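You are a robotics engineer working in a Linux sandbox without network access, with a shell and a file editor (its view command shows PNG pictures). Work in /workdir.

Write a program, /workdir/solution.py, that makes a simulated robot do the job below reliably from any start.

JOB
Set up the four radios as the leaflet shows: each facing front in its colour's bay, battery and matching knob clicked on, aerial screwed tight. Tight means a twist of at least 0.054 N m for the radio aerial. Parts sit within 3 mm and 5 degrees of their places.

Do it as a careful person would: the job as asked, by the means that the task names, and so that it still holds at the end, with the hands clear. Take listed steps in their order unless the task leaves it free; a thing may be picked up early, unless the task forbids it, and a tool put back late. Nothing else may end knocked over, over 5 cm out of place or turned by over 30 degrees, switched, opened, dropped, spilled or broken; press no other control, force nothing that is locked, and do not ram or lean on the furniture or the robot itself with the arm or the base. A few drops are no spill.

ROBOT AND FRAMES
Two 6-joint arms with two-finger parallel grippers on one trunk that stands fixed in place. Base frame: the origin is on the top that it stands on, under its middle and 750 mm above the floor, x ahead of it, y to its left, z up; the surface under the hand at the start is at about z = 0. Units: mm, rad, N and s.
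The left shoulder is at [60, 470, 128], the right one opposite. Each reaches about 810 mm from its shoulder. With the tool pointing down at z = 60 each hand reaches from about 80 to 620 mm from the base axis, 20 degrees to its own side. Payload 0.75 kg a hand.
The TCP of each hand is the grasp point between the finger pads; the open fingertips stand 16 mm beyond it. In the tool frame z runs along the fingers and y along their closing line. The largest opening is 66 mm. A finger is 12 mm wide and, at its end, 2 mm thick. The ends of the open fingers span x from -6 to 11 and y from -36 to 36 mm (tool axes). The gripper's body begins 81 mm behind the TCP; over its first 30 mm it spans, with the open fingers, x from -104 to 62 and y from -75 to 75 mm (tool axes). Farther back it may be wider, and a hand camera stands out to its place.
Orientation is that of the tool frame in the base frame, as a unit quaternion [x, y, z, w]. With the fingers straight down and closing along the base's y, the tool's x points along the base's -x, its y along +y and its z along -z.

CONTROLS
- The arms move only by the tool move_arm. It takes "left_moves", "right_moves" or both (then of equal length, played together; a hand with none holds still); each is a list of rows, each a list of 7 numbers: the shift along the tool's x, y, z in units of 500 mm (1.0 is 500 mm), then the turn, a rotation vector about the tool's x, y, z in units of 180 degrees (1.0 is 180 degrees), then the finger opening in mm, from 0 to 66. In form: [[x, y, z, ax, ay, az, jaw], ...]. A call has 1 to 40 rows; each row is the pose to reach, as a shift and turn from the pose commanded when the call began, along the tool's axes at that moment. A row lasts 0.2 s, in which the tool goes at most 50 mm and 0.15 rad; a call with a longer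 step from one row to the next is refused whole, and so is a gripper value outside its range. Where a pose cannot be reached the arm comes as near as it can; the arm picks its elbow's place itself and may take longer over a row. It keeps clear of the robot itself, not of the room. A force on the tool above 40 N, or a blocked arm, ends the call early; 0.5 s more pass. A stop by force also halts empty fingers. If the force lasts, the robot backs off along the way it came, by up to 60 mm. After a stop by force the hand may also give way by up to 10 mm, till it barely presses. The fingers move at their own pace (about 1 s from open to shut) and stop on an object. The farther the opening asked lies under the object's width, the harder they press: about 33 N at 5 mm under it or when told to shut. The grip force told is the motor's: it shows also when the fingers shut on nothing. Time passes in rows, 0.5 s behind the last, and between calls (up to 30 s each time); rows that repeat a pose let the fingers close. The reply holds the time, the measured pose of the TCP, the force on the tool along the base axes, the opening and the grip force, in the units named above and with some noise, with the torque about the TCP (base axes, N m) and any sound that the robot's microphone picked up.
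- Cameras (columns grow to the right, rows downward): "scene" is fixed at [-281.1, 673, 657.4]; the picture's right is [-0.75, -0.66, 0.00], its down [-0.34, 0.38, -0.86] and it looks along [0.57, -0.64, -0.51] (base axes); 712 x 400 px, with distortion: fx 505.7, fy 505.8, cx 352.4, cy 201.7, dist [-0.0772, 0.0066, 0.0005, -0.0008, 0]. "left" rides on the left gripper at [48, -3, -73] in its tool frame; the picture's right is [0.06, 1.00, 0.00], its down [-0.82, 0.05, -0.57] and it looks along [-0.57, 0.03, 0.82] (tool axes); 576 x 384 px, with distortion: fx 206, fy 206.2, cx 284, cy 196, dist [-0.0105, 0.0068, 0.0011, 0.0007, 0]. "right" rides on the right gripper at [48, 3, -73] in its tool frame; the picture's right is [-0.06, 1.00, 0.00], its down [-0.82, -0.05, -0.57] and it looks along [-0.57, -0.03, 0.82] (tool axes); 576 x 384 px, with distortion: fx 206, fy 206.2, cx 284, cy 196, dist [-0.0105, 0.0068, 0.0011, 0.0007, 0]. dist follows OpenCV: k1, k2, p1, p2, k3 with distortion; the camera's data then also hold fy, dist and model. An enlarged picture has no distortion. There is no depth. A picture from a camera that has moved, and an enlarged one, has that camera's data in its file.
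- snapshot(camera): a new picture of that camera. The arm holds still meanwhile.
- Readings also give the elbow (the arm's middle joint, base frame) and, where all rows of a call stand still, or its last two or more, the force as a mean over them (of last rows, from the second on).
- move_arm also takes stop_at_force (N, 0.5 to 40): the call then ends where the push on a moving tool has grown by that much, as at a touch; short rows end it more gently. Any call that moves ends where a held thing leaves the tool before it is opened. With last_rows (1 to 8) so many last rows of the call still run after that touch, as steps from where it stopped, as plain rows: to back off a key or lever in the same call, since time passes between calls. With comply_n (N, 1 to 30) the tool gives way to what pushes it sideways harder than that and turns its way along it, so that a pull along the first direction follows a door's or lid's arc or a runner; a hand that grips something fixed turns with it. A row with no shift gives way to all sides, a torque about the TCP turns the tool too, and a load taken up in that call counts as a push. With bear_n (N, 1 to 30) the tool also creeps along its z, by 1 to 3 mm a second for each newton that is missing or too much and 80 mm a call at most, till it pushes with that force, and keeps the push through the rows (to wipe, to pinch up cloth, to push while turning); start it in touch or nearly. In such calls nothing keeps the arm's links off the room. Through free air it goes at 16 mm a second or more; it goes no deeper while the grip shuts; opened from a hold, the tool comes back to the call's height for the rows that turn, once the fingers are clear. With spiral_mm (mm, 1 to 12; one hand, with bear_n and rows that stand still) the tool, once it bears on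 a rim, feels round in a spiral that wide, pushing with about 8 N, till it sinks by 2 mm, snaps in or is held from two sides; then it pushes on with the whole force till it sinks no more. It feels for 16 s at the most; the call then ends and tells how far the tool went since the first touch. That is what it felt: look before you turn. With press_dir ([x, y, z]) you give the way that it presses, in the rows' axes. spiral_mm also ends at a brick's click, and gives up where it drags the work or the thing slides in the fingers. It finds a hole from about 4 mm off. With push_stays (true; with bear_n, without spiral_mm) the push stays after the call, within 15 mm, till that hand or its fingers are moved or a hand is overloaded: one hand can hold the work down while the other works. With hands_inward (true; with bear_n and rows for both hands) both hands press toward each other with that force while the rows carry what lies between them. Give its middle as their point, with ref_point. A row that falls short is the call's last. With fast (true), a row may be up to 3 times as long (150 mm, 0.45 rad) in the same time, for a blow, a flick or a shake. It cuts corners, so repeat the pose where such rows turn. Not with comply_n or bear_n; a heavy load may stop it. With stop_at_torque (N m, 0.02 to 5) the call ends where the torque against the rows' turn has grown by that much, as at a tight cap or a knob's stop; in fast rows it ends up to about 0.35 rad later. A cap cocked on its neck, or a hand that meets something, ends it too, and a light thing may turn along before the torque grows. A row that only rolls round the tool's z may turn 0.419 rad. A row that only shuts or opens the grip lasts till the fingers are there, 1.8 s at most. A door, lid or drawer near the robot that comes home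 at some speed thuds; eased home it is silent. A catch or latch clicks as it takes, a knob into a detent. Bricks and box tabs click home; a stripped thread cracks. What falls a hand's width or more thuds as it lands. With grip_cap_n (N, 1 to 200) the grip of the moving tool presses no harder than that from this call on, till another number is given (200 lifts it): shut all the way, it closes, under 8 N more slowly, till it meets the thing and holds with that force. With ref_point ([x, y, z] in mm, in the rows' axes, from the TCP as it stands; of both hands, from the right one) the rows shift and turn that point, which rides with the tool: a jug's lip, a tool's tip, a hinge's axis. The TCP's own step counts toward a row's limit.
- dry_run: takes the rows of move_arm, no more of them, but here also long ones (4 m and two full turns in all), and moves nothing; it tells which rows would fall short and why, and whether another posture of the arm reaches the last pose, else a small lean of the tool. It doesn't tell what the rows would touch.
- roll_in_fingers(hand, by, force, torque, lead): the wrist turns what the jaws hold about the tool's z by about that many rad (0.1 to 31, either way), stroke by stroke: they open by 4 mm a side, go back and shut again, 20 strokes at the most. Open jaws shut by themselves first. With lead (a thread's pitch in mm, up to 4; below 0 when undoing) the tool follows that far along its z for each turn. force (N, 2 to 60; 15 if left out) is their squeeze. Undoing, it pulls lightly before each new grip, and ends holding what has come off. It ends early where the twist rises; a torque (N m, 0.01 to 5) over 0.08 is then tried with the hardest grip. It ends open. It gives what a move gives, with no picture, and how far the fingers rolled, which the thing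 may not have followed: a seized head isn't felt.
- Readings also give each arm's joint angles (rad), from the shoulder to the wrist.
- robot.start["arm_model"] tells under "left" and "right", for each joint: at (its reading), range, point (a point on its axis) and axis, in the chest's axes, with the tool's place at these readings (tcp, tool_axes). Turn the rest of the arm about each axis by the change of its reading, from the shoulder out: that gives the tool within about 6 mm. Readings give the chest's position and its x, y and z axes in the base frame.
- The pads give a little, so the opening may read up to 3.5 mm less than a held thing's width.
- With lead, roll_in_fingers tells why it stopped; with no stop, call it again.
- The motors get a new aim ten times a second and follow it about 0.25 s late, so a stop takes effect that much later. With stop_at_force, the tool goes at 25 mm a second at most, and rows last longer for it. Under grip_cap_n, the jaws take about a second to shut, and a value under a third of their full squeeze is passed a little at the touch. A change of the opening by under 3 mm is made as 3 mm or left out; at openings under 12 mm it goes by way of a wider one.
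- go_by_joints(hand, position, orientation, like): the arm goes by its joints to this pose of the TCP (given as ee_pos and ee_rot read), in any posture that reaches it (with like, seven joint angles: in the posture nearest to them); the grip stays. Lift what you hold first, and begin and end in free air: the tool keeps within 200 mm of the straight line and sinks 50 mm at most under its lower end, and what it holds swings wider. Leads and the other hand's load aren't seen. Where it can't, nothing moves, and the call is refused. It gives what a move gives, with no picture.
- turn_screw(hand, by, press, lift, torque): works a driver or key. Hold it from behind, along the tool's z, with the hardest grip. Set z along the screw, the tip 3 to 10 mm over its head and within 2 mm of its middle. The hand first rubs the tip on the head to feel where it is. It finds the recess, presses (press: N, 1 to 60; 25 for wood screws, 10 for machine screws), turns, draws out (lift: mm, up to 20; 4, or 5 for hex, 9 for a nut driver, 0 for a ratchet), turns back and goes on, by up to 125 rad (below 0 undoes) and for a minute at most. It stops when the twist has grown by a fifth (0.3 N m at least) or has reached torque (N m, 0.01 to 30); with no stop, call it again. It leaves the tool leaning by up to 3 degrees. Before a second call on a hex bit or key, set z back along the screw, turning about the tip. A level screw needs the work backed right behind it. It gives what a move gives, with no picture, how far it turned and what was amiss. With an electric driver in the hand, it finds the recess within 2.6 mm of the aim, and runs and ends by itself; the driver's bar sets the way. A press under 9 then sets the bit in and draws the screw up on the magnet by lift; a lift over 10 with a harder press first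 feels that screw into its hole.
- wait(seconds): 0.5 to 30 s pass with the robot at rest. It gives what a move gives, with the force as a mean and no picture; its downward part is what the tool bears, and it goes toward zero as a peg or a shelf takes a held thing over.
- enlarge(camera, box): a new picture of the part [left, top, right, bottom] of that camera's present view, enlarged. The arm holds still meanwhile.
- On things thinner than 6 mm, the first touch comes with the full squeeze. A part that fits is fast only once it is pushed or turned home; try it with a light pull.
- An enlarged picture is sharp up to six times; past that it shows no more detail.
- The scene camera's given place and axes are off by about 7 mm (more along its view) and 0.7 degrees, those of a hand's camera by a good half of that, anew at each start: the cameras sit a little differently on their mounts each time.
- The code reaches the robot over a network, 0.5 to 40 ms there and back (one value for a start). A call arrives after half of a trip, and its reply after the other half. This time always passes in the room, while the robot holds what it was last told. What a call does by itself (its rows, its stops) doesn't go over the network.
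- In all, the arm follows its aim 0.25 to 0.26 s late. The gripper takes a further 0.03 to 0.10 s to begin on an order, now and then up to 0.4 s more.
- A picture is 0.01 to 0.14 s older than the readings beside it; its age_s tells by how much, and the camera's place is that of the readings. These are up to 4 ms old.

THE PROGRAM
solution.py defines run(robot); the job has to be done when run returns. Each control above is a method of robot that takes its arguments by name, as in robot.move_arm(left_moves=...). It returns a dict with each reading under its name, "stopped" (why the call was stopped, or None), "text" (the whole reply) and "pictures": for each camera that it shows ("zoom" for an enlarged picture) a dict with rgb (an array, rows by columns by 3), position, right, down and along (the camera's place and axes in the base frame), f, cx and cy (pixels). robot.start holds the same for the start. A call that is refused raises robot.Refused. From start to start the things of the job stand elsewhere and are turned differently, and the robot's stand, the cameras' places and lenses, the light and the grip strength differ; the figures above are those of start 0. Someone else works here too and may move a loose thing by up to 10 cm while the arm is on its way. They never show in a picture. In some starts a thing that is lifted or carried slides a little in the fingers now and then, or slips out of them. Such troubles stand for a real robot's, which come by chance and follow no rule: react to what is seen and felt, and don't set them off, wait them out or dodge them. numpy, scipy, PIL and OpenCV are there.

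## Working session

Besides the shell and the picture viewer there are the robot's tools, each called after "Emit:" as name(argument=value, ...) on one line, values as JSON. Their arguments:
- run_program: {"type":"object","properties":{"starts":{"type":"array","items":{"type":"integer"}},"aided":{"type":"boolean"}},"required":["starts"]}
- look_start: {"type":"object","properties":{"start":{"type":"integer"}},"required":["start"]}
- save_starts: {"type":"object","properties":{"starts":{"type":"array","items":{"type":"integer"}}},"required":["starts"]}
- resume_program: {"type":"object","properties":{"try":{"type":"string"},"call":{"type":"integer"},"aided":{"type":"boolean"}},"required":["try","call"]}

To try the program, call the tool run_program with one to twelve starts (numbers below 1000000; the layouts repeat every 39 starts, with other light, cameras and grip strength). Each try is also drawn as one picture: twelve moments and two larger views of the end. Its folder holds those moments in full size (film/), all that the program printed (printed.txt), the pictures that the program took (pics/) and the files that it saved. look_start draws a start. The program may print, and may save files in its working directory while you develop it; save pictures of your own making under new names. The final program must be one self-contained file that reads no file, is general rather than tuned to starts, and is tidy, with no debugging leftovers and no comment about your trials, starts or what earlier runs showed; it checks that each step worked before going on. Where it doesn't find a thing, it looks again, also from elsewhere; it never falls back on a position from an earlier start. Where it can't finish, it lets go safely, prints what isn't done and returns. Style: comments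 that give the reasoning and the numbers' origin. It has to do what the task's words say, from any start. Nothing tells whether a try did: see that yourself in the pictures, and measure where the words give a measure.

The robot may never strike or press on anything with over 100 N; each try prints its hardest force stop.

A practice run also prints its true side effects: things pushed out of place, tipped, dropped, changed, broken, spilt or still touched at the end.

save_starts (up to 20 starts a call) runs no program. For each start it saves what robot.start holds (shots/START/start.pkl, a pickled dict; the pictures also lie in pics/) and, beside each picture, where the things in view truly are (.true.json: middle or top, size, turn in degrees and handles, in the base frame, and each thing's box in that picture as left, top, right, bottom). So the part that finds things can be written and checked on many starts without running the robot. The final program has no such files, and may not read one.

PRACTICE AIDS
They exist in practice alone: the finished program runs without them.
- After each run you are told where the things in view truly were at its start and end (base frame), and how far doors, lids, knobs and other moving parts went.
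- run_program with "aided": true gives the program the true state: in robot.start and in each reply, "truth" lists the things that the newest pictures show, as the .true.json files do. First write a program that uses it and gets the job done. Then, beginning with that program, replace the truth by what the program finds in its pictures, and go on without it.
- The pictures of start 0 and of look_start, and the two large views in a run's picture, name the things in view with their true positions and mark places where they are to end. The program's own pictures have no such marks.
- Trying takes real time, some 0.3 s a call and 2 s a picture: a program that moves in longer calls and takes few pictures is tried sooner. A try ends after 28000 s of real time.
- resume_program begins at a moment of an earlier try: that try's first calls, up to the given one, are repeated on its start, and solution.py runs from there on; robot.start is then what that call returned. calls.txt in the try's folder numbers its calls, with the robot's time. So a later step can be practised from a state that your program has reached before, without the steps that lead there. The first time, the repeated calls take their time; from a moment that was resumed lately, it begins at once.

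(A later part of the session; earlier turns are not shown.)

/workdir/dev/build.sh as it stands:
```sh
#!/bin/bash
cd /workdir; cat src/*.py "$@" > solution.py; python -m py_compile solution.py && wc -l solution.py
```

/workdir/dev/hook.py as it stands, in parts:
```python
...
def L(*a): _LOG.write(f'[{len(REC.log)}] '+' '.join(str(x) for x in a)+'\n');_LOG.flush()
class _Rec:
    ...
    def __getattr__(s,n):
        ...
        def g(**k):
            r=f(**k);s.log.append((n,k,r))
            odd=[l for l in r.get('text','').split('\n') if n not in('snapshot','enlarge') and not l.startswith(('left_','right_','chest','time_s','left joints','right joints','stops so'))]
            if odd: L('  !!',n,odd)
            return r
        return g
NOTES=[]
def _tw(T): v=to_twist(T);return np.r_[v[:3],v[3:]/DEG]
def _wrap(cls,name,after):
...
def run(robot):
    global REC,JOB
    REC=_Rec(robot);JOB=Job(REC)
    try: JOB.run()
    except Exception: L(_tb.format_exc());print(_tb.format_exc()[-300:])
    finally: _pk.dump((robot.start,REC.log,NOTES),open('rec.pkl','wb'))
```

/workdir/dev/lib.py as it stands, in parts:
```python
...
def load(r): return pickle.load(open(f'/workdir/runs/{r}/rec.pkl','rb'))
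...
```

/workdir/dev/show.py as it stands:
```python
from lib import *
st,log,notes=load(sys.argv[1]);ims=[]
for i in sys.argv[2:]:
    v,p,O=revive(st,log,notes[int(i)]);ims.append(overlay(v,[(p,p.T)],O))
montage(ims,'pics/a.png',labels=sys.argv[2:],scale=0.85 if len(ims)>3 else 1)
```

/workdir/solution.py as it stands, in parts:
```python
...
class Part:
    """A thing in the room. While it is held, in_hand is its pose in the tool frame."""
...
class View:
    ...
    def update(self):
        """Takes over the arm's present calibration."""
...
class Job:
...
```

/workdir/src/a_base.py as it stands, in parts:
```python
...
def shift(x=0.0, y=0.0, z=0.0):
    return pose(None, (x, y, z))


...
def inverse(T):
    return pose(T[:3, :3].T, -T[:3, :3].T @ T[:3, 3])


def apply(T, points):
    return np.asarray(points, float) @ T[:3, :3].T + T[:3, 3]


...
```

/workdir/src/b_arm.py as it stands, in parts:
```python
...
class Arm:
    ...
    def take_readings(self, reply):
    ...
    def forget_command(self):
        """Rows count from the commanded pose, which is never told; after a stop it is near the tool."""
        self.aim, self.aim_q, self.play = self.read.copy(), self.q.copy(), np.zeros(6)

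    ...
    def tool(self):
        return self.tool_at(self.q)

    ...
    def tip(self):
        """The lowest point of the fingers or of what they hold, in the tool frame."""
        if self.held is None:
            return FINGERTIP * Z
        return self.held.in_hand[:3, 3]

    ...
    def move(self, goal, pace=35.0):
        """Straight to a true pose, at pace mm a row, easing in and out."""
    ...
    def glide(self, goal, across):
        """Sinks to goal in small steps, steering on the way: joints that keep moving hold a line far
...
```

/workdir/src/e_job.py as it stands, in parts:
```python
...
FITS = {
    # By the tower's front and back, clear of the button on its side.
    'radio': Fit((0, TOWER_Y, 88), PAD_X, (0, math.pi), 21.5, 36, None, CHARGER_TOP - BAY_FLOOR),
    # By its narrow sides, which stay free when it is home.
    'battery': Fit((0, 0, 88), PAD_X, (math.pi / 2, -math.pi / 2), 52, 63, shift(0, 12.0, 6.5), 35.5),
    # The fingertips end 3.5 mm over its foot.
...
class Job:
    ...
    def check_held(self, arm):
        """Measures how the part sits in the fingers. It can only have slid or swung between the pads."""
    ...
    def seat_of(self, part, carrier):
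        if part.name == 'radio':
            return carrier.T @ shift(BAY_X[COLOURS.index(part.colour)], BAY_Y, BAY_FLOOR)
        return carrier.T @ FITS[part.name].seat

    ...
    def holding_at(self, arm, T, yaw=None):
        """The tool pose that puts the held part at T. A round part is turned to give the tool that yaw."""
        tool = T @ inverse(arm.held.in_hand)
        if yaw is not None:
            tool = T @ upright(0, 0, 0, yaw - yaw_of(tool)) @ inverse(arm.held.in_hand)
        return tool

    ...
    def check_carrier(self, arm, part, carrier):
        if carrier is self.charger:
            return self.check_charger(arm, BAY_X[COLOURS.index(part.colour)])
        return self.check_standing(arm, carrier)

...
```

```bash
cd /workdir; sed -n 151,540p runs/011_start0/log.txt | grep -v 'sight' | cut -c1-170 | grep -v 'glide' | head -230
```

```text
[329]       sink 4 tip [286.4  -7.3  35.8] F [-0.8  1.3 -1.3] w 20.8
[330]       sink 4 tip [286.9  -6.4  33.4] F [ 1.  -0.1 10. ] w 20.8
[330]    lower gap 21.7
[337]   done yellow radio [ 0.4 -0.2 -0.2  0.  -0.2 -0.1]
[337] install blue radio charger
[350]   picked True left blue radio w 20.8 [ 3.1 -8.1 87.5]
[361]       sink 2.5 tip [130.1  45.    1.8] F [-0.5 -0.8 -0.4] w 20.8
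[362]       sink 2.5 tip [130.6  44.8   0.9] F [-1.2 -0.4  8.4] w 20.8
[362]    lower gap 0.9
[381]   picked True right blue radio w 20.8 [ 0.2  9.4 85. ]
[398]       sink 4 tip [ 269.  -160.4   33.4] F [-0.6 -0.4  3.9] w 20.8
[399]       sink 4 tip [ 268.6 -160.5   28.9] F [0.3 0.4 0.4] w 20.8
[400]       sink 4 tip [ 268.8 -160.6   25.1] F [ 0.1 -0.2  0.1] w 20.8
[401]       sink 4 tip [ 268.8 -160.5   21.3] F [-0.1 -0.1  0.8] w 20.8
[402]       sink 4 tip [ 268.8 -160.4   17. ] F [0.1 0.3 0.9] w 20.8
[403]       sink 2.5 tip [ 268.6 -160.4   14.2] F [-0.4 -0.2  0.5] w 20.8
[404]       sink 2.5 tip [ 268.9 -160.2   13.4] F [-1.7 -1.3  5.9] w 20.8
[405]       sink 2.5 tip [ 269.1 -160.    13.3] F [-1.1 -3.6 17.8] w 20.8
[405]    lower gap 1.0
[411]   done blue radio [-0.3  0.5  0.7 -0.1 -0.3  0. ]
[411] install battery green radio
[425]   picked True right battery w 51.1 [ 4.   0.2 86.8]
[451]       sink 4 tip [290.3 -81.3  57.9] F [0.6 0.6 1.3] w 51.1
[452]       sink 4 tip [290.5 -80.9  54.9] F [ 0.  -1.6  4. ] w 51.1
[453]       sink 4 tip [290.8 -80.5  54.7] F [-0.5 -1.3 14.6] w 51.1
[454]       bear 5 tip [290.8 -80.7  54.6] F [-0.1 -0.9 18.3] w 51.1
[455]       bear 5 tip [290.9 -80.6  54.5] F [ 0.7  0.4 23.5] w 51.1
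[456]       bear 5 tip [290.9 -80.7  54.5] F [ 0.7 -0.4 26.6] w 51.1
[457]       bear 5 tip [290.8 -81.   54.4] F [-1.3 -1.4 25.9] w 51.1
[458]       bear 5 tip [290.8 -81.8  54. ] F [ 0.  -2.2 36.8] w 51.1
[458]    lower gap 35.2
[487]       sink 4 tip [289.2 -83.4  58.5] F [0.4 0.2 0.6] w 51.1
[488]       sink 4 tip [289.1 -84.   54.3] F [-0.2  0.1  0.7] w 51.1
[489]       sink 4 tip [289.3 -82.6  53.8] F [-0.7 -0.7  9.8] w 51.1
[490]       bear 5 tip [288.8 -82.7  53.3] F [ 0.  -1.1 15.5] w 51.1
[491]       bear 5 tip [288.7 -83.1  53.1] F [-0.4 -2.3 16.1] w 51.1
[492]       bear 5 tip [287.8 -85.   41.1] F [2.4 4.7 6.9] w 51.1
[493]       sink 4 tip [287.8 -85.   39.1] F [2.2 3.8 8.6] w 51.1
[494]       bear 5 tip [287.6 -85.5  33.9] F [ 2.9  4.9 13.6] w 51.1
[495]       bear 5 tip [287.6 -85.5  33.9] F [ 3.   4.6 17.4] w 51.1
[496]       bear 5 tip [287.7 -85.6  33.9] F [ 4.1  4.9 22.2] w 51.1
[497]       bear 5 tip [287.4 -85.6  33.7] F [ 3.9  6.3 22.2] w 51.1
[498]       bear 5 tip [287.4 -85.4  33. ] F [ 4.4  7.  25.9] w 51.1
[499]       bear 5 tip [286.9 -85.7  31.6] F [ 4.2  8.4 26.2] w 51.1
[500]   !! move_arm ['heard: snap']
[500]       bear 5 tip [283.2 -87.3  18.7] F [ 6.1 12.7 24.3] w 51.5
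[501]       bear 5 tip [283.1 -87.4  18.5] F [ 4.6 10.6 26.9] w 51.5
[502]       bear 5 tip [282.9 -88.5  17.6] F [ 5.1  9.4 31.6] w 51.5
[502]    lower gap -1.4
[507]   done battery [ 1.1 -0.1  1.7  0.2  0.1 -0.6]
[507] install battery blue radio
[521]   picked True right battery w 51.1 [ 2.2 -0.2 87.3]
[538]       sink 4 tip [ 277.5 -167.7   54.5] F [1.9 0.5 1. ] w 51.1
[539]       sink 4 tip [ 278.1 -167.5   50.3] F [1.2 0.3 0.7] w 51.1
[540]       sink 4 tip [ 277.7 -167.7   45.8] F [ 2.2 -0.1  0.9] w 51.1
[541]       sink 4 tip [ 278.3 -167.4   42.2] F [2.2 0.1 2.4] w 51.1
[542]       sink 4 tip [ 278.3 -167.3   40.4] F [-0.3 -1.7  6.1] w 51.1
[543]       sink 4 tip [ 278.2 -167.2   35.1] F [0.6 0.  3.5] w 51.1
[544]       sink 4 tip [ 278.3 -167.1   33.6] F [-0.8 -1.9  9. ] w 51.1
[545]       sink 4 tip [ 278.3 -166.8   32.1] F [-1.4 -3.5 15.7] w 51.1
[546]       bear 5 tip [ 278.5 -167.1   28.2] F [0.  0.3 8.7] w 51.1
[547]       sink 4 tip [ 278.3 -167.    24. ] F [1.4 1.  9.7] w 51.1
[548]       sink 2.5 tip [ 278.4 -166.9   21.3] F [0.1 1.6 9.3] w 51.1
[549]   !! move_arm ['heard: snap']
[549]       sink 2.5 tip [ 278.  -166.7   19.4] F [ 1.  -0.3 12.4] w 51.1
[550]       bear 5 tip [ 278.  -166.8   19.3] F [ 1.5  0.1 18.9] w 51.1
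[551]       bear 5 tip [ 278.2 -166.7   19.1] F [ 0.4 -0.5 29.6] w 51.1
[551]    lower gap -0.6
[556]   done battery [-7.5  0.  -0.4  0.1 -0.1  0.4]
[556] install battery red radio
[570]   picked True left battery w 51.1 [ 4.3  0.9 87.2]
[587]       sink 4 tip [305.6  65.2  55.2] F [ 0.2 -0.4  0.4] w 51.1
[588]       sink 4 tip [305.7  64.2  51.3] F [ 2.  -0.7  0.7] w 51.1
[589]       sink 4 tip [305.6  64.6  47.3] F [ 0.7 -1.5  1.6] w 51.1
[590]       sink 4 tip [305.4  64.6  44.3] F [ 0.3 -1.7  1.2] w 51.1
[591]       sink 4 tip [305.9  64.1  41.1] F [0.5 0.1 4.2] w 51.1
[592]       sink 4 tip [305.6  64.3  37.9] F [-0.4 -0.6  2.8] w 51.1
[593]       sink 4 tip [305.7  64.2  34.5] F [ 1.1 -0.4  4.2] w 51.1
[594]       sink 4 tip [306.   64.2  32.4] F [-0.3 -1.1 10.5] w 51.1
[595]       bear 5 tip [306.   64.   29.3] F [-0.2 -1.4  8.7] w 51.1
[596]       sink 4 tip [305.8  64.   25.2] F [ 0.  -1.7  8.8] w 51.1
[597]       sink 2.5 tip [306.   64.   22.6] F [ 1.  -2.9  8.4] w 51.1
[598]       sink 2.5 tip [306.   63.9  20.5] F [ 0.6 -1.4  9.2] w 51.1
[599]   !! move_arm ['heard: snap']
[599]       sink 2.5 tip [306.   63.8  18.9] F [-0.6 -0.3 14.1] w 51.1
[600]       bear 5 tip [306.   63.9  18.8] F [-0.7 -1.1 18. ] w 51.1
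[601]       bear 5 tip [306.2  63.8  18.7] F [ 0.7 -4.  24.5] w 51.1
[602]       bear 5 tip [306.1  63.8  18.7] F [ 0.3 -3.7 28.4] w 51.1
[603]       bear 5 tip [306.3  63.7  18.5] F [ 0.3 -5.8 37. ] w 51.1
[603]    lower gap -1.0
[608]   done battery [-0.7 -0.8  0.7  0.2 -0.6 -0.1]
[608] install battery yellow radio
[622]   picked True left battery w 51.1 [ 4.   0.7 87.9]
[659]   !! move_arm ['stopped in row 2 (left hand): the force on the tool passed its limit at 40 N (the readings are from after the stop); the commanded pose is now the m
[680]   done battery [0. 0. 0. 0. 0. 0.]
[680] install green knob green radio
[694]   picked True right green knob w 16.1 [ 2.   0.1 20. ]
[723]       sink 4 tip [ 262.8 -100.5  118.7] F [1.  3.9 0.8] w 16.1
[724]       sink 4 tip [ 262.6 -100.2  116.6] F [1.3 3.5 0.9] w 16.1
[725]       sink 2.5 tip [ 262.7 -100.   115. ] F [2.  2.7 2.4] w 16.1
[726]       sink 2.5 tip [262.7 -99.9 115. ] F [0.4 2.  4.5] w 16.1
[727]       sink 2.5 tip [262.9 -99.9 114.9] F [-0.3  1.5  6.9] w 16.1
[728]       sink 2.5 tip [262.8 -99.9 115. ] F [0.2 1.7 8.8] w 16.1
[729]       sink 2.5 tip [263.  -99.8 115. ] F [-0.8  0.5 10.9] w 16.1
[730]       bear 5 tip [263.  -99.9 114.9] F [-1.1  0.2 16.2] w 16.1
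[731]       bear 5 tip [ 263.1 -100.   115. ] F [ 0.1  1.5 17.5] w 16.1
[732]       bear 5 tip [ 263.  -100.   114.8] F [-1.2  0.7 16.6] w 16.1
[733]       bear 5 tip [ 261.9 -100.2  113.1] F [-2.1  3.7 18.9] w 16.1
[734]       bear 5 tip [ 260.2 -101.7  109.3] F [-1.3  4.1 19.3] w 16.1
[735]       bear 5 tip [ 259.6 -102.3  107.2] F [-1.4  1.9 22.7] w 15.8
[735]    lower gap -3.2
[736]   !! move_arm ['heard: thud']
[740]   done green knob [ 2.3 -5.4 -1.  -0.  -0.  -0.5]
[740] install blue knob blue radio
[754]   picked True right blue knob w 16.1 [ 4.1 -0.1 19.4]
[783]       sink 4 tip [ 253.6 -177.2  120.1] F [ 0.2 -0.8 11.7] w 16.1
[784]       bear 5 tip [ 252.8 -178.6  115.6] F [1.7 0.7 1.8] w 16.1
[785]       sink 2.5 tip [ 253.2 -177.9  113.2] F [1.2 0.7 2.9] w 16.1
[786]       sink 2.5 tip [ 253.7 -177.8  112.7] F [ 1.2 -0.7 13.1] w 16.1
[787]   !! move_arm ['heard: snap']
[787]       bear 5 tip [ 253.9 -177.8  111.7] F [ 2.6  1.3 14.8] w 16.1
[788]       bear 5 tip [ 253.8 -177.8  111.6] F [ 2.4  1.2 23.8] w 16.1
[789]       bear 5 tip [ 253.6 -178.   111.4] F [ 2.4  1.5 25.9] w 16.1
[790]       bear 5 tip [ 253.3 -178.2  110.5] F [ 3.4  2.8 27.2] w 16.1
[791]       bear 5 tip [ 253.  -178.4  109.3] F [ 2.8  3.6 25.8] w 16.1
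[792]       bear 5 tip [ 252.5 -179.2  108.3] F [ 4.3  6.1 31.2] w 15.8
[792]    lower gap -3.1
[793]   !! move_arm ['stopped in row 1 (right hand): the force on the tool passed its limit at 42 N (the readings are from after the stop); the commanded pose is now the 
[797]   done blue knob [ 1.6 -0.2  0.4 -0.1 -0.2 -0.8]
[797] install red knob red radio
[811]   picked True left red knob w 16.1 [ 1.1  0.1 18.9]
[826]       sink 4 tip [282.7  53.7 119.4] F [ 0.2  0.2 13. ] w 16.1
[827]       bear 5 tip [282.8  53.6 119.5] F [-1.3  1.  14. ] w 16.1
[828]       bear 5 tip [282.7  53.9 119.4] F [ 1.8 -1.7 20.1] w 16.1
[829]       bear 5 tip [282.8  53.9 119.3] F [ 1.  -1.2 22. ] w 16.1
[830]       bear 5 tip [281.5  53.9 116.9] F [ 2.3 -4.  22.8] w 16.1
[831]       bear 5 tip [280.9  54.1 112. ] F [ 1.5 -2.7 23.3] w 15.8
[832]       bear 5 tip [280.9  54.2 111.7] F [ 1.8 -2.9 25.4] w 15.8
[833]       bear 5 tip [280.1  54.8 108.1] F [ 4.  -9.1 29. ] w 15.2
[834]       bear 5 tip [280.   54.6 108.1] F [ 4.1 -6.9 34. ] w 14.9
[834]    lower gap -2.6
[835]   !! move_arm ['stopped in row 1 (left hand): the force on the tool passed its limit at 46 N (the readings are from after the stop); the commanded pose is now the m
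[839]   done red knob [-0.1  0.2  1.1  0.   0.1 -0.1]
[839] install yellow knob yellow radio
[852]   picked True left yellow knob w 16.1 [ 2.7  0.1 18.3]
[857] Traceback (most recent call last):
  File "solution.py", line 1355, in run
    try: JOB.run()
         ~~~~~~~^^
  File "solution.py", line 1306, in run
    self.install(part, carrier)
    ~~~~~~~~~~~~^^^^^^^^^^^^^^^
  File "solution.py", line 1350, in _install
    s.working=1;L('install',part,carrier);_inst(s,part,carrier,*a);L('  done',part,_tw(inverse(s.seat_of(part,carrier))@part.T))
                                          ~~~~~^^^^^^^^^^^^^^^^^^^
  File "solution.py", line 1280, in install
    self.insert(taker, part, carrier)
    ~~~~~~~~~~~^^^^^^^^^^^^^^^^^^^^^^
  File "solution.py", line 1224, in insert
    raise Trouble(f'the {carrier} is not where it was')
<run_path>.Trouble: the yellow radio is not where it was
```

```bash
cd /workdir; sed -n '1,3p;150,158p' runs/011_start0/calls.txt | cut -c1-200; cat dev/e4.py | head -20; grep -n 'sight' runs/011_start0/log.txt | awk -F'[][]' '$2>690 && $2<742' | cut -c1-150; grep -n 'glide' runs/011_start0/log.txt | awk -F'[][]' '$2>690 && $2<742' | cut -c1-150; grep '!!' runs/011_start0/log.txt | cut -c1-400
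```

```text
1 1.6 s move_arm
2 3.1 s move_arm
3 5.9 s move_arm
150 209.8 s enlarge
151 210.6 s move_arm
152 211.3 s move_arm
153 212.2 s move_arm
154 212.9 s move_arm
155 213.7 s move_arm
156 214.4 s move_arm
157 215.6 s move_arm
158 216.7 s move_arm
import cv2
J=[0,1,3,4,5,6]
def unit(v): return v/np.maximum(np.linalg.norm(v,axis=-1,keepdims=True),1e-9)
def ap(T,P): return np.asarray(P,float)@T[:3,:3].T+T[:3,3]
class Kin:
    def __init__(s,start,h):
        m=start['arm_model'][h];s.at=np.array(m['at'])[J];s.pt=np.array(m['point'])[J]+start['chest position'];s.ax=unit(np.array(m['axis'])[J])
        R=np.array(m['tool_axes']);U,_,V=np.linalg.svd(R.T);s.T0=T_(U@V,np.array(m['tcp'])+start['chest position'])
    def chain(s,q):
        T=np.eye(4);A=[];P=[];Ts=[]
        for a,p,d in zip(s.ax,s.pt,q-s.at):
            A.append(T[:3,:3]@a);P.append(ap(T,p));R=cv2.Rodrigues(a*d)[0];T=T@T_(R,p-R@p);Ts.append(T)
        return T@s.T0,np.array(A),np.array(P),Ts
    def fk(s,q): return s.chain(q)[0]
    def ik(s,T,q):
        q=q.copy()
        for _ in range(30):
            F,A,P,_=s.chain(q);e=np.r_[T[:3,3]-F[:3,3],200*Rot.from_matrix(T[:3,:3]@F[:3,:3].T).as_rotvec()]
            Jm=np.r_[np.cross(A,F[:3,3]-P).T,200*A.T];q+=np.linalg.solve(Jm.T@Jm+np.eye(6),Jm.T@e)
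            if np.abs(e).max()<1e-3: break
381:[694]     sight 165 green knob held sup 0.61 n 79 d [-0.1  0.2  0.  -0.7  1.   0. ]
382:[694]     sight 166 green knob held sup 0.58 n 79 d [ 0.   0.8 -2.3 -4.7  1.8  0. ]
383:[694]     sight 167 green knob held sup 0.32 n 78 d [ 1.2  4.6 -5.3  3.8 -2.  -0. ]
384:[694]     sight 168 green knob held sup 0.58 n 79 d [ 0.1  0.9 -3.4 -8.   2.5 -0. ]
385:[694]     sight 169 green knob held sup 0.49 n 76 d [ 0.6  2.8 -6.6 10.3 -1.8  0.1]
386:[694]     sight 170 green knob held sup 0.58 n 79 d [  0.    0.9  -4.  -10.7   3.1  -0. ]
387:[694]     sight 171 green knob held sup 0.58 n 69 d [ 0.8  3.1 -8.  18.8 -4.8  0. ]
388:[694]     sight 172 green knob held sup 0.57 n 79 d [  0.    0.8  -4.9 -15.    3.9   0. ]
389:[694]     sight 173 green knob held sup 0.62 n 42 d [ 0.9  2.9  6.1 23.6 -6.2 -0. ]
390:[694]     sight 174 green knob held sup 0.62 n 79 d [ -0.2   0.3  -5.  -20.9   5.6  -0. ]
392:[698]     sight 175 green knob held sup 0.65 n 79 d [ 0.1 -0.1  0.3  0.2 -0.4  0. ]
393:[698]     sight 176 green knob held sup 0.77 n 79 d [ 0.2  0.4 -1.9 -3.9  0.6  0. ]
394:[698]     sight 177 green knob held sup 0.54 n 78 d [ 0.2  4.7 -6.1  3.6  0.7  0.1]
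395:[698]     sight 178 green knob held sup 0.71 n 79 d [ 0.2  0.7 -3.3 -7.3  1.5 -0. ]
396:[698]     sight 179 green knob held sup 0.45 n 78 d [ 0.3  5.5 -5.4  9.1 -0.2  0.3]
397:[698]     sight 180 green knob held sup 0.70 n 79 d [ 0.2  0.6 -3.9 -9.8  2.4 -0.1]
398:[698]     sight 181 green knob held sup 0.40 n 75 d [ 0.3  5.4 -2.4 15.8 -1.5  0.6]
399:[698]     sight 182 green knob held sup 0.68 n 79 d [  0.2   0.6  -5.  -15.3   3.3  -0.1]
400:[698]     sight 183 green knob held sup 0.55 n 42 d [ 2.4 10.7 -7.  23.1 -6.5  0.2]
401:[698]     sight 184 green knob held sup 0.72 n 79 d [  0.2   0.1  -5.4 -22.    4.2   0. ]
402:[699]     sight 185 green radio  sup 0.84 n 132 d [-3.   1.9 -0.1  0.1  0.1 -1.1]
404:[702]     sight 186 green knob held sup 0.77 n 79 d [-0.1 -0.2  0.5  0.5  0.2 -0. ]
405:[703]     sight 187 green radio  sup 0.87 n 131 d [ 0.3 -0.3 -0.1  0.1  0.  -1. ]
408:[710]     sight 188 green knob held sup 0.77 n 79 d [ 0.   0.  -0.   0.  -0.1  0. ]
409:[711]     sight 189 green radio  sup 0.88 n 139 d [ 0.1  0.4 -0.   0.   0.   0. ]
412:[719]     sight 190 green knob held sup 0.68 n 79 d [-0.1 -0.1  0.4  0.9 -0.2 -0. ]
413:[719]     sight 191 green knob held sup 0.73 n 79 d [ 0.1  0.6 -1.8 -3.2  1.2  0. ]
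414:[719]     sight 192 green knob held sup 0.68 n 79 d [-0.   0.2 -0.   1.  -0.   0.1]
415:[719]     sight 193 green knob held sup 0.73 n 79 d [ 0.2  0.8 -3.1 -7.4  1.8 -0. ]
416:[719]     sight 194 green knob held sup 0.47 n 78 d [ 1.   5.2 -4.3  9.3 -0.5  0.3]
417:[719]     sight 195 green knob held sup 0.66 n 79 d [  0.2   0.8  -3.6 -10.3   2.7  -0.1]
418:[719]     sight 196 green knob held sup 0.38 n 77 d [ 1.7  7.7 -5.8 14.7 -3.2  0.2]
419:[719]     sight 197 green knob held sup 0.63 n 79 d [  0.2   0.6  -4.1 -14.6   3.5  -0.1]
420:[719]     sight 198 green knob held sup 0.38 n 71 d [ 2.6  9.3 -4.5 23.4 -7.   0.1]
421:[719]     sight 199 green knob held sup 0.68 n 79 d [  0.   -0.1  -4.  -20.5   4.3  -0. ]
422:[720]     sight 200 green radio  sup 0.91 n 134 d [-0.3  0.1 -0.1  0.1  0.   0. ]
439:[739]     sight 201 green knob  sup 0.53 n 79 d [ 2.2 -4.9 -0.8 -0.  -0.   0. ]
440:[740]     sight 202 green radio  sup 0.90 n 125 d [-0.2  0.4  0.2  0.  -0.   0.5]
380:[691]     glide True [-0.4 -0.2 -0.9] [ 0.2 -0.1 -0.1]
403:[701]     glide False [ 0.9 -1.2 -1.4] [-0.   0.1  0.1]
406:[706]     glide False [-0.8  0.7 -2. ] [ 0.2  0.9 -0.2]
407:[709]     glide False [-0.6 -0.3 -2.8] [ 0.7 -1.   0.1]
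410:[714]     glide False [0.2 0.8 4.1] [ 0.8 -0.9 -0. ]
411:[718]     glide True [-0.1  0.1 -1.2] [ 1.4 -0.3 -0.1]
423:[722]     glide True [ 0.3  0.4 -0.5] [ 0.1  0.1 -0. ]
[500]   !! move_arm ['heard: snap']
[549]   !! move_arm ['heard: snap']
[599]   !! move_arm ['heard: snap']
[659]   !! move_arm ['stopped in row 2 (left hand): the force on the tool passed its limit at 40 N (the readings are from after the stop); the commanded pose is now the measured one']
[736]   !! move_arm ['heard: thud']
[787]   !! move_arm ['heard: snap']
[793]   !! move_arm ['stopped in row 1 (right hand): the force on the tool passed its limit at 42 N (the readings are from after the stop); the commanded pose is now the measured one']
[835]   !! move_arm ['stopped in row 1 (left hand): the force on the tool passed its limit at 46 N (the readings are from after the stop); the commanded pose is now the measured one']
```

```bash
cd /workdir; python dev/show.py 011_start0 165 176 200 204 230 190; grep -n 'sight' runs/011_start0/log.txt | awk -F'[][]' '$2>742' | cut -c1-120 | head -40
```

```text
443:[744]     sight 203 blue knob  sup 0.94 n 78 d [ 1.9  1.1  1.1 -0.   0.  -0. ]
445:[754]     sight 204 blue knob held sup 0.82 n 78 d [ 0.3  0.4  1.2  0.6 -0.6 -0. ]
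447:[758]     sight 205 blue knob held sup 0.83 n 78 d [-0.  -0.   0.4  0.3 -0.6 -0. ]
448:[759]     sight 206 blue radio  sup 0.89 n 155 d [-0.1 -0.1  0.1  0.1  0.  -0. ]
450:[764]     sight 207 blue knob held sup 0.68 n 78 d [-0.1 -0.1  0.2  0.2 -0.1 -0. ]
451:[764]     sight 208 blue knob held sup 0.72 n 78 d [ 0.   0.1 -0.6 -0.6  0.8 -0. ]
452:[764]     sight 209 blue knob held sup 0.67 n 78 d [ 0.1  0.1 -0.2  0.4 -0.3 -0. ]
453:[764]     sight 210 blue knob held sup 0.72 n 78 d [ 0.3  0.4 -3.  -4.4  4.5  0. ]
454:[764]     sight 211 blue knob held sup 0.70 n 77 d [-0.  -0.1  1.4  2.6 -2.4 -0.1]
455:[764]     sight 212 blue knob held sup 0.64 n 78 d [ 0.1  0.4 -3.3 -5.8  6.1  0.1]
456:[764]     sight 213 blue knob held sup 0.29 n 73 d [  5.9   5.8  -7.   10.7 -12.3  -0.3]
457:[764]     sight 214 blue knob held sup 0.64 n 80 d [  0.2   0.5  -5.4 -10.5  10.6   0.1]
458:[764]     sight 215 blue knob held sup 0.60 n 42 d [  4.    3.9   1.5  16.9 -16.9  -0.2]
459:[764]     sight 216 blue knob held sup 0.64 n 80 d [ -0.4   0.1  -5.8 -16.   16.2   0.2]
460:[765]     sight 217 blue radio  sup 0.86 n 139 d [ 0.1  0.5  0.2  0.1 -0.   0.4]
463:[772]     sight 218 blue knob held sup 0.76 n 78 d [ 0.  -0.   0.1  0.1 -0.2 -0. ]
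464:[773]     sight 219 blue radio  sup 0.87 n 140 d [ 0.1 -0.4 -0.2 -0.  -0.  -0.3]
467:[780]     sight 220 blue knob held sup 0.72 n 78 d [-0.1  0.  -0.1 -0.   0.4 -0. ]
468:[781]     sight 221 blue radio  sup 0.88 n 136 d [-0.1 -0.   0.3  0.   0.   0. ]
483:[796]     sight 222 blue knob  sup 0.69 n 77 d [ 2.  -0.3  0.5 -0.  -0.  -0. ]
484:[797]     sight 223 blue radio  sup 0.89 n 155 d [ 0.  -0.1  0.2  0.1  0.1  0.8]
487:[801]     sight 224 red knob  sup 0.91 n 79 d [ 1.6 -2.1  1.1  0.  -0.   0. ]
489:[811]     sight 225 red knob held sup 0.77 n 78 d [ 0.6  0.1  0.5  0.7 -0.1 -0. ]
491:[815]     sight 226 red knob held sup 0.73 n 78 d [-0.   0.   0.2 -0.4 -0.1  0. ]
492:[816]     sight 227 red radio  sup 0.92 n 166 d [ 0.2  1.2 -0.2  0.   0.4  0.1]
494:[821]     sight 228 red knob held sup 0.76 n 78 d [ 0.  -0.  -0.  -0.1  0.   0. ]
495:[822]     sight 229 red radio  sup 0.85 n 142 d [ 0.  -0.2 -0.1 -0.1 -0.1 -0.1]
508:[838]     sight 230 red knob  sup 0.76 n 79 d [-0.8  0.2  1.  -0.  -0.   0. ]
509:[839]     sight 231 red radio  sup 0.90 n 153 d [-0.6 -0.1 -0.1 -0.  -0.1  0.1]
512:[842]     sight 232 yellow knob  sup 1.00 n 79 d [-0.4 -1.6  0.9 -0.  -0.  -0. ]
514:[852]     sight 233 yellow knob held sup 0.86 n 79 d [-0.6  1.1  0.1  0.6 -0.5 -0. ]
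516:[856]     sight 234 yellow knob held sup 0.81 n 79 d [ 0.1  0.1  0.6 -1.3  0.8 -0. ]
517:[857]     sight 235 yellow radio  sup 0.39 n 142 d [ 1.6  3.8 -0.3  0.1  0.1  4.3]
```

View /workdir/pics/a.png

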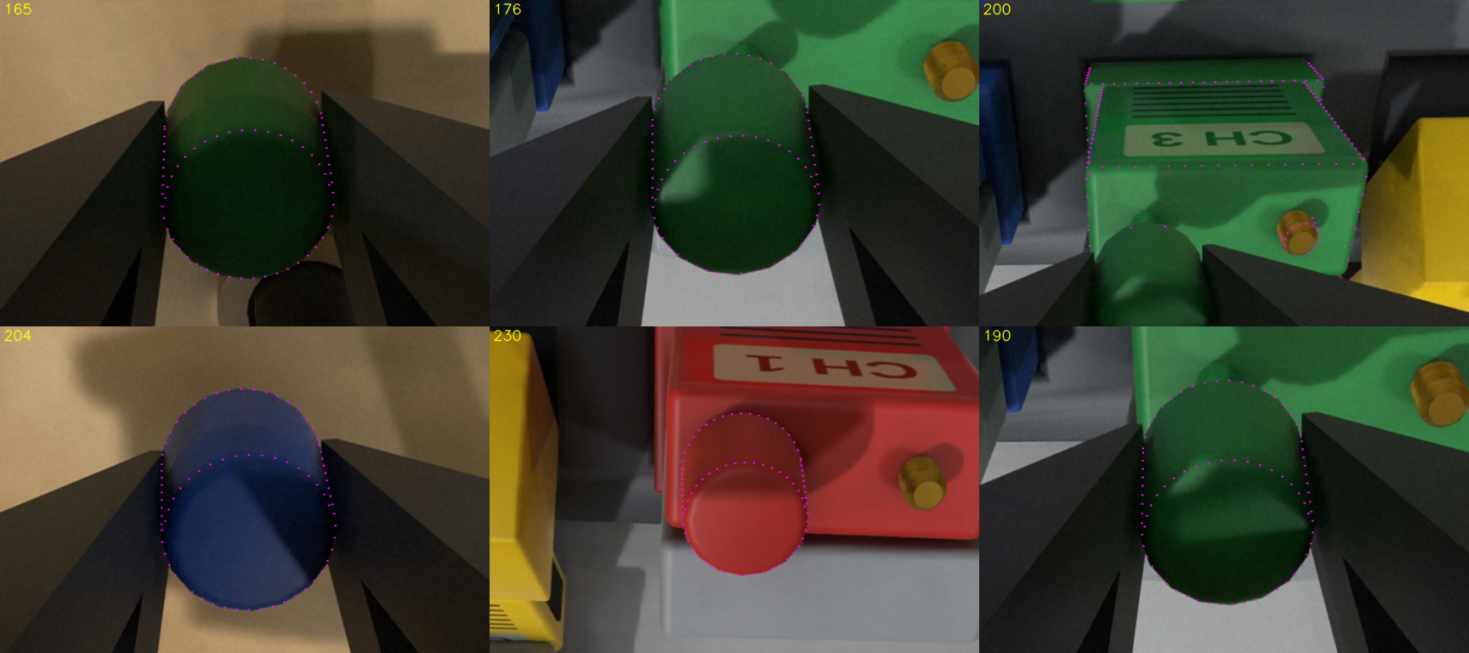

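```bash
cd /workdir; python - <<'E'
s=open('dev/hook.py').read()
s=s.replace("""            r=f(**k);s.log.append((n,k,r))
""","""            STATES[len(s.log)]=_state()
            r=f(**k);s.log.append((n,k,r))
""")
s=s.replace("NOTES=[]\n","""NOTES=[];STATES={};JOB=None
def _state():
    if JOB is None: return None
    P=JOB.parts;ix=lambda p:P.index(p) if p in P else None
    return _pk.dumps(dict(arms=[{k:(ix(v) if k=='held' else v) for k,v in a.__dict__.items() if k not in('robot','chain','reply','mount_misfit')} for a in JOB.arms],
      parts=[{k:(ix(v) if k=='home' else v) for k,v in p.__dict__.items() if k!='shape'} for p in P],active=None if JOB.active is None else JOB.arms.index(JOB.active)))
_SH=lambda n:globals()[n.upper()]
def restore(robot,run_name,call):
    global REC,JOB
    st,states=_pk.load(open(f'/workdir/runs/{run_name}/states.pkl','rb'));S=_pk.loads(states[call])
    REC=_Rec(robot);REC.start=st;REC.log=[('none',{},{})]*call;JOB=Job(REC);JOB.working=1
    JOB.parts=[Part(p['name'],_SH(p['name'])) for p in S['parts']]
    for p,d in zip(JOB.parts,S['parts']):
        p.__dict__.update(d);p.home=None if d['home'] is None else JOB.parts[d['home']]
    JOB.charger=JOB.parts[0]
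    for a,d in zip(JOB.arms,S['arms']):
        a.__dict__.update(d);a.held=None if d['held'] is None else JOB.parts[d['held']]
    JOB.active=None if S['active'] is None else JOB.arms[S['active']]
    return JOB
def part_named(n): return [p for p in JOB.parts if str(p)==n][0]
def _save():
    _pk.dump((REC.start,REC.log,NOTES),open('rec.pkl','wb'));_pk.dump((REC.start,STATES),open('states.pkl','wb'))
""")
s=s.replace("    finally: _pk.dump((robot.start,REC.log,NOTES),open('rec.pkl','wb'))\n","""    finally: _save()
def experiment(run_name,call):
    def deco(f):
        def run(robot):
            job=restore(robot,run_name,call)
            try: f(job,job.active)
            except Exception: L(_tb.format_exc());print(_tb.format_exc()[-300:])
            finally: _save()
        globals()['run']=run
    return deco
""")
open('dev/hook.py','w').write(s)
E
dev/build.sh dev/hook.py
mkdir -p /tmp/rp && cd /tmp/rp && cat > rp.py <<'E'
import pickle,sys
st,log,_=pickle.load(open('/workdir/runs/011_start0/rec.pkl','rb'))
class R:
    start=st;Refused=KeyError;i=0
    def __getattr__(s,n):
        def f(**k):
            nn,kk,r=log[s.i];assert nn==n,(s.i,nn,n);s.i+=1;return r
        return f
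G={'__name__':'x'};exec(compile(open('/workdir/solution.py').read(),'s','exec'),G);G['run'](R())
E
time python rp.py; cp states.pkl /workdir/runs/011_start0/; ls -la states.pkl; cd /workdir; grep -n 'install\|picked\|lower gap' runs/011_start0/log.txt | cut -c1-80 | tr '\n' ';'
```

```text
1388 solution.py
Traceback (most recent call last):
  File "s", line 1377, in run
  File "s", line 1306, in run
  File "s", line 1372, in _install
  File "s", line 1280, in install
  File "s", line 1224, in insert
x.Trouble: the yellow radio is not where it was

-rw-r--r-- 1 agent agent 6012986 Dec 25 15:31 states.pkl
3:[56] install red radio charger;7:[69]   picked True right red radio w 20.8 [ 1.5  9.9 87.1];14:[80]    lower gap -0.1;18:[98]   picked True left red radio w 20.8 [ 2.6 -8.  86.7];55:[156]    lower gap 22.5;60:[163] install green radio charger;64:[177]   picked True right green radio w 20.8 [ 1.8 -9.6 87.5];91:[222]    lower gap 22.6;113:[249]    lower gap 0.3;118:[255] install yellow radio charger;122:[270]   picked True left yellow radio w 20.8 [ 2.4 10.3 87.2];149:[313]    lower gap 21.5;162:[330]    lower gap 21.7;167:[337] install blue radio charger;171:[350]   picked True left blue radio w 20.8 [ 3.1 -8.1 87.5];176:[362]    lower gap 0.9;180:[381]   picked True right blue radio w 20.8 [ 0.2  9.4 85. ];197:[405]    lower gap 1.0;202:[411] install battery green radio;206:[425]   picked True right battery w 51.1 [ 4.   0.2 86.8];227:[458]    lower gap 35.2;261:[502]    lower gap -1.4;265:[507] install battery blue radio;269:[521]   picked True right battery w 51.1 [ 2.2 -0.2 87.3];302:[551]    lower gap -0.6;306:[556] install battery red radio;310:[570]   picked True left battery w 51.1 [ 4.3  0.9 87.2];337:[603]    lower gap -1.0;341:[608] install battery yellow radio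;345:[622]   picked True left battery w 51.1 [ 4.   0.7 87.9];378:[680] install green knob green radio;391:[694]   picked True right green knob w 16.1 [ 2.   0.1 20. ];437:[735]    lower gap -3.2;442:[740] install blue knob blue radio;446:[754]   picked True right blue knob w 16.1 [ 4.1 -0.1 19.4];481:[792]    lower gap -3.1;486:[797] install red knob red radio;490:[811]   picked True left red knob w 16.1 [ 1.1  0.1 18.9];506:[834]    lower gap -2.6;511:[839] install yellow knob yellow radio;515:[852]   picked True left yellow knob w 16.1 [ 2.7  0.1 18.3];523:    self.install(part, carrier);525:  File "solution.py", line 1350, in _install;526:    s.working=1;L('install',part,carrier);_inst(s,part,carrier,*a);L('  done;528:  File "solution.py", line 1280, in install;
real	0m25.019s
user	0m26.079s
sys	0m0.516s
```

```bash
cd /workdir; cat > dev/x1.py <<'E'
@experiment('011_start0',153)
def _(job,arm):
    part,carrier=arm.held,job.charger;fit=FITS['radio'];rng=np.random.default_rng(0)
    def over(h,o=(0,0)): return shift(z=h)@job.holding_at(arm,job.seat_of(part,carrier)@shift(*o))
    def where(): return _tw(inverse(job.seat_of(part,carrier))@arm.tool@part.in_hand)
    for k,(o,sp) in enumerate([((1.5,0),4),((0,1.5),4),((-1,-1),4),((1,-1),6),((-2,1),6),((0,-2),6),((1,1),3),((-1,1),3)]):
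        job.move(arm,over(fit.entry+14),8)
        arm.glide(over(fit.entry+8,o),0.5);job.check_held(arm);job.check_carrier(arm,part,carrier)
        arm.glide(over(fit.entry+2,o),0.5)
        L('TRY',o,sp,where());t=arm.reply['time_s']
        r=job.robot.move_arm(**{arm.side+'_moves':[[0.]*6+[0.]]*2},bear_n=8,spiral_mm=sp)
        arm.take_readings(r);arm.forget_command()
        L('RES',where(),arm.force,round(r['time_s']-t,1))
        job.check_held(arm)
        job.move(arm,shift(z=job.seat_of(part,carrier)[2,3]+fit.entry+12-apply(arm.tool,arm.tip())[2])@arm.tool,6)
E
dev/build.sh dev/hook.py dev/x1.py
```

```text
1403 solution.py
```

Emit:
resume_program(try="011_start0", call=153, aided=true)

```text
start 0: the program ran to its end; ended at 362 s after 94 calls; force stops 0; side effects: crew radios red is still touched; picture: runs/012_start0/film.png
truly, at the start (base frame, mm): radio charger middle [258.0, -42.0, 17.0], turned -96.0 degrees; red crew radio middle [368.0, -425.0, 63.0], turned -90.0 degrees; yellow crew radio middle [364.0, 319.0, 63.0], turned -90.0 degrees; green crew radio middle [383.0, -301.0, 63.0], turned -149.0 degrees; blue crew radio middle [376.0, 210.0, 63.0], turned -2.0 degrees; radio battery middle [298.0, -425.0, 55.0], turned -90.0 degrees; red channel knob middle [220.0, 292.0, 18.0], turned -90.0 degrees; radio aerial middle [224.0, -396.0, 40.0], turned -90.0 degrees; yellow channel knob middle [220.0, 172.0, 18.0], turned -90.0 degrees; radio battery middle [298.0, -305.0, 55.0], turned -90.0 degrees; green channel knob middle [222.0, -428.0, 18.0], turned -59.0 degrees; radio aerial middle [224.0, -276.0, 40.0], turned -90.0 degrees; radio battery middle [294.0, 199.0, 55.0], turned -90.0 degrees; blue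 channel knob middle [224.0, -332.0, 18.0], turned -90.0 degrees; radio aerial middle [220.0, 228.0, 40.0], turned -90.0 degrees; crew radio parts board middle [296.0, -365.0, 12.0], turned -90.0 degrees
truly, at the end (base frame, mm): radio charger middle [257.0, -42.0, 17.0], turned -96.0 degrees; red crew radio middle [283.0, 74.0, 93.0], turned -96.0 degrees; yellow crew radio middle [364.0, 319.0, 63.0], turned -90.0 degrees; green crew radio middle [383.0, -301.0, 63.0], turned -149.0 degrees; blue crew radio middle [376.0, 210.0, 63.0], turned -2.0 degrees; radio battery middle [298.0, -425.0, 55.0], turned -90.0 degrees; red channel knob middle [220.0, 292.0, 18.0], turned -90.0 degrees; radio aerial middle [224.0, -396.0, 40.0], turned -90.0 degrees; radio battery middle [294.0, 319.0, 55.0], turned -90.0 degrees; yellow channel knob middle [220.0, 172.0, 18.0], turned -90.0 degrees; radio aerial middle [220.0, 348.0, 40.0], turned -90.0 degrees; radio battery middle [298.0, -305.0, 55.0], turned -90.0 degrees; green channel knob middle [222.0, -428.0, 18.0], turned -59.0 degrees; radio aerial middle [224.0, -276.0, 40.0], turned -90.0 degrees; radio battery middle [294.0, 199.0, 55.0], turned -90.0 degrees; blue channel knob middle [224.0, -332.0, 18.0], turned -90.0 degrees
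```

```bash
cd /workdir; grep -v 'sight.*charger\|glide' runs/012_start0/log.txt | cut -c1-330
```

```text
[156]     sight 0 red radio held sup 0.93 n 204 d [-0.  0.  0.  0. -0. -0.]
[161] TRY (1.5, 0) 4 [ 1.  -0.5 25.   0.3 -0.1  0.1]
[162]   !! move_arm ['the left tool went since the first touch: [-1.0, -0.3, -20.4]', 'stopped in row 2 (left hand): it sank and bears again, or is held from two sides; the commanded pose is now the measured one']
[162] RES [ 3.6  1.7  1.2  1.6 -1.4 -0.1] [0.1 0.4 6.7] 7.7
[163]     sight 3 red radio held sup 0.93 n 204 d [-2.7 -1.3  0.2 -1.   2.  -0.2]
[169]     sight 4 red radio held sup 0.92 n 204 d [ 0.6  0.  -0.2  0.  -0.5  0.1]
[173] TRY (0, 1.5) 4 [ 0.1  0.5 25.2 -1.   0.4  0.2]
[174]   !! move_arm ['the left tool went since the first touch: [-8.0, -0.1, -20.9]', 'stopped in row 2 (left hand): it sank and bears again, or is held from two sides; the commanded pose is now the measured one']
[174] RES [ 2.3 -2.1  2.   1.2  1.2  0.1] [-0.5  0.1  5.7] 11.5
[175]     sight 7 red radio held sup 0.93 n 204 d [-1.9  2.4  0.8  1.8  1.5 -0.1]
[180]     sight 8 red radio held sup 0.93 n 204 d [ 0.5 -0.  -0.2 -0.  -0.4  0.1]
[185] TRY (-1, -1) 4 [-0.9 -1.  22.9 -0.4 -0.4 -0.4]
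[186]   !! move_arm ['the left tool went since the first touch: [-1.2, -1.0, -0.1]']
[186] RES [ 2.5  0.3  0.7  0.2 -0.4 -0.4] [2.9 1.6 7.9] 18.7
[187]     sight 11 red radio held sup 0.95 n 203 d [-1.8 -0.4  0.3 -0.3  1.4  0.5]
[192]     sight 12 red radio held sup 0.93 n 203 d [ 1.3  0.7 -0.1  0.6 -1.  -0. ]
[197] TRY (1, -1) 6 [ 0.1 -1.6 22.5  0.4 -0.2 -0.1]
[198]   !! move_arm ['the left tool went since the first touch: [-3.1, 1.4, 0.1]']
[198] RES [ 1.3 -0.9  1.   1.6 -0.5  0.6] [2.9 4.1 7.3] 18.5
[199]     sight 15 red radio held sup 0.87 n 203 d [-0.2  0.2  0.1  0.1  0.2 -0.6]
[203]     sight 16 red radio held sup 0.92 n 203 d [-0.1  0.   0.   0.   0.   0. ]
[209] TRY (-2, 1) 6 [-2.3  1.2 22.  -0.1  0.8  0.1]
[210]   !! move_arm ['the left tool went since the first touch: [-1.4, -3.1, -21.6]', 'stopped in row 2 (left hand): it sank and bears again, or is held from two sides; the commanded pose is now the measured one']
[210] RES [ 4.1  1.5  0.9  1.1 -1.5 -0.2] [-0.5  1.6  0.7] 7.5
[211]     sight 19 red radio held sup 0.91 n 203 d [-2.7 -1.5  0.1 -1.2  2.  -0.1]
[216]     sight 20 red radio held sup 0.92 n 203 d [ 0.1  0.  -0.1 -0.  -0.   0. ]
[220] TRY (0, -2) 6 [ 0.1 -2.6 26.4 -0.5 -0.7 -0.2]
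[221]   !! move_arm ['the left tool went since the first touch: [1.0, 0.8, 0.2]']
[221] RES [ 2.4  0.2  0.6 -0.6 -1.2 -1.5] [-5.6  6.9  6.6] 18.8
[222]     sight 23 red radio held sup 0.88 n 202 d [-1.6 -0.3  0.  -0.2  1.1  0.6]
[227]     sight 24 red radio held sup 0.92 n 201 d [ 0.   0.   0.1  0.  -0.1  0.1]
[232] TRY (1, 1) 3 [ 1.1  0.5 24.1  0.2  0.4  0.1]
[233]   !! move_arm ['the left tool went since the first touch: [0.5, -2.1, -19.2]', 'stopped in row 2 (left hand): it sank and bears again, or is held from two sides; the commanded pose is now the measured one']
[233] RES [ 1.5  0.6  2.  -0.7  2.3  0.2] [-1.1  1.9  3. ] 7.9
[234]     sight 27 red radio held sup 0.89 n 201 d [-1.1 -0.3  0.2 -0.2  0.9 -0.2]
[239]     sight 28 red radio held sup 0.91 n 201 d [ 0.6  0.1 -0.1  0.1 -0.6  0. ]
[244] TRY (-1, 1) 3 [-0.6  1.1 24.7 -0.2 -0.4 -0.2]
[245]   !! move_arm ['the left tool went since the first touch: [0.7, -1.6, -19.8]', 'stopped in row 2 (left hand): it sank and bears again, or is held from two sides; the commanded pose is now the measured one']
[245] RES [ 1.8 -0.2  0.9 -1.3  0.2  0.1] [0.9 0.9 5.7] 3.3
[246]     sight 31 red radio held sup 0.91 n 201 d [-0.6  0.3  0.2  0.2  0.5 -0.1]
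```

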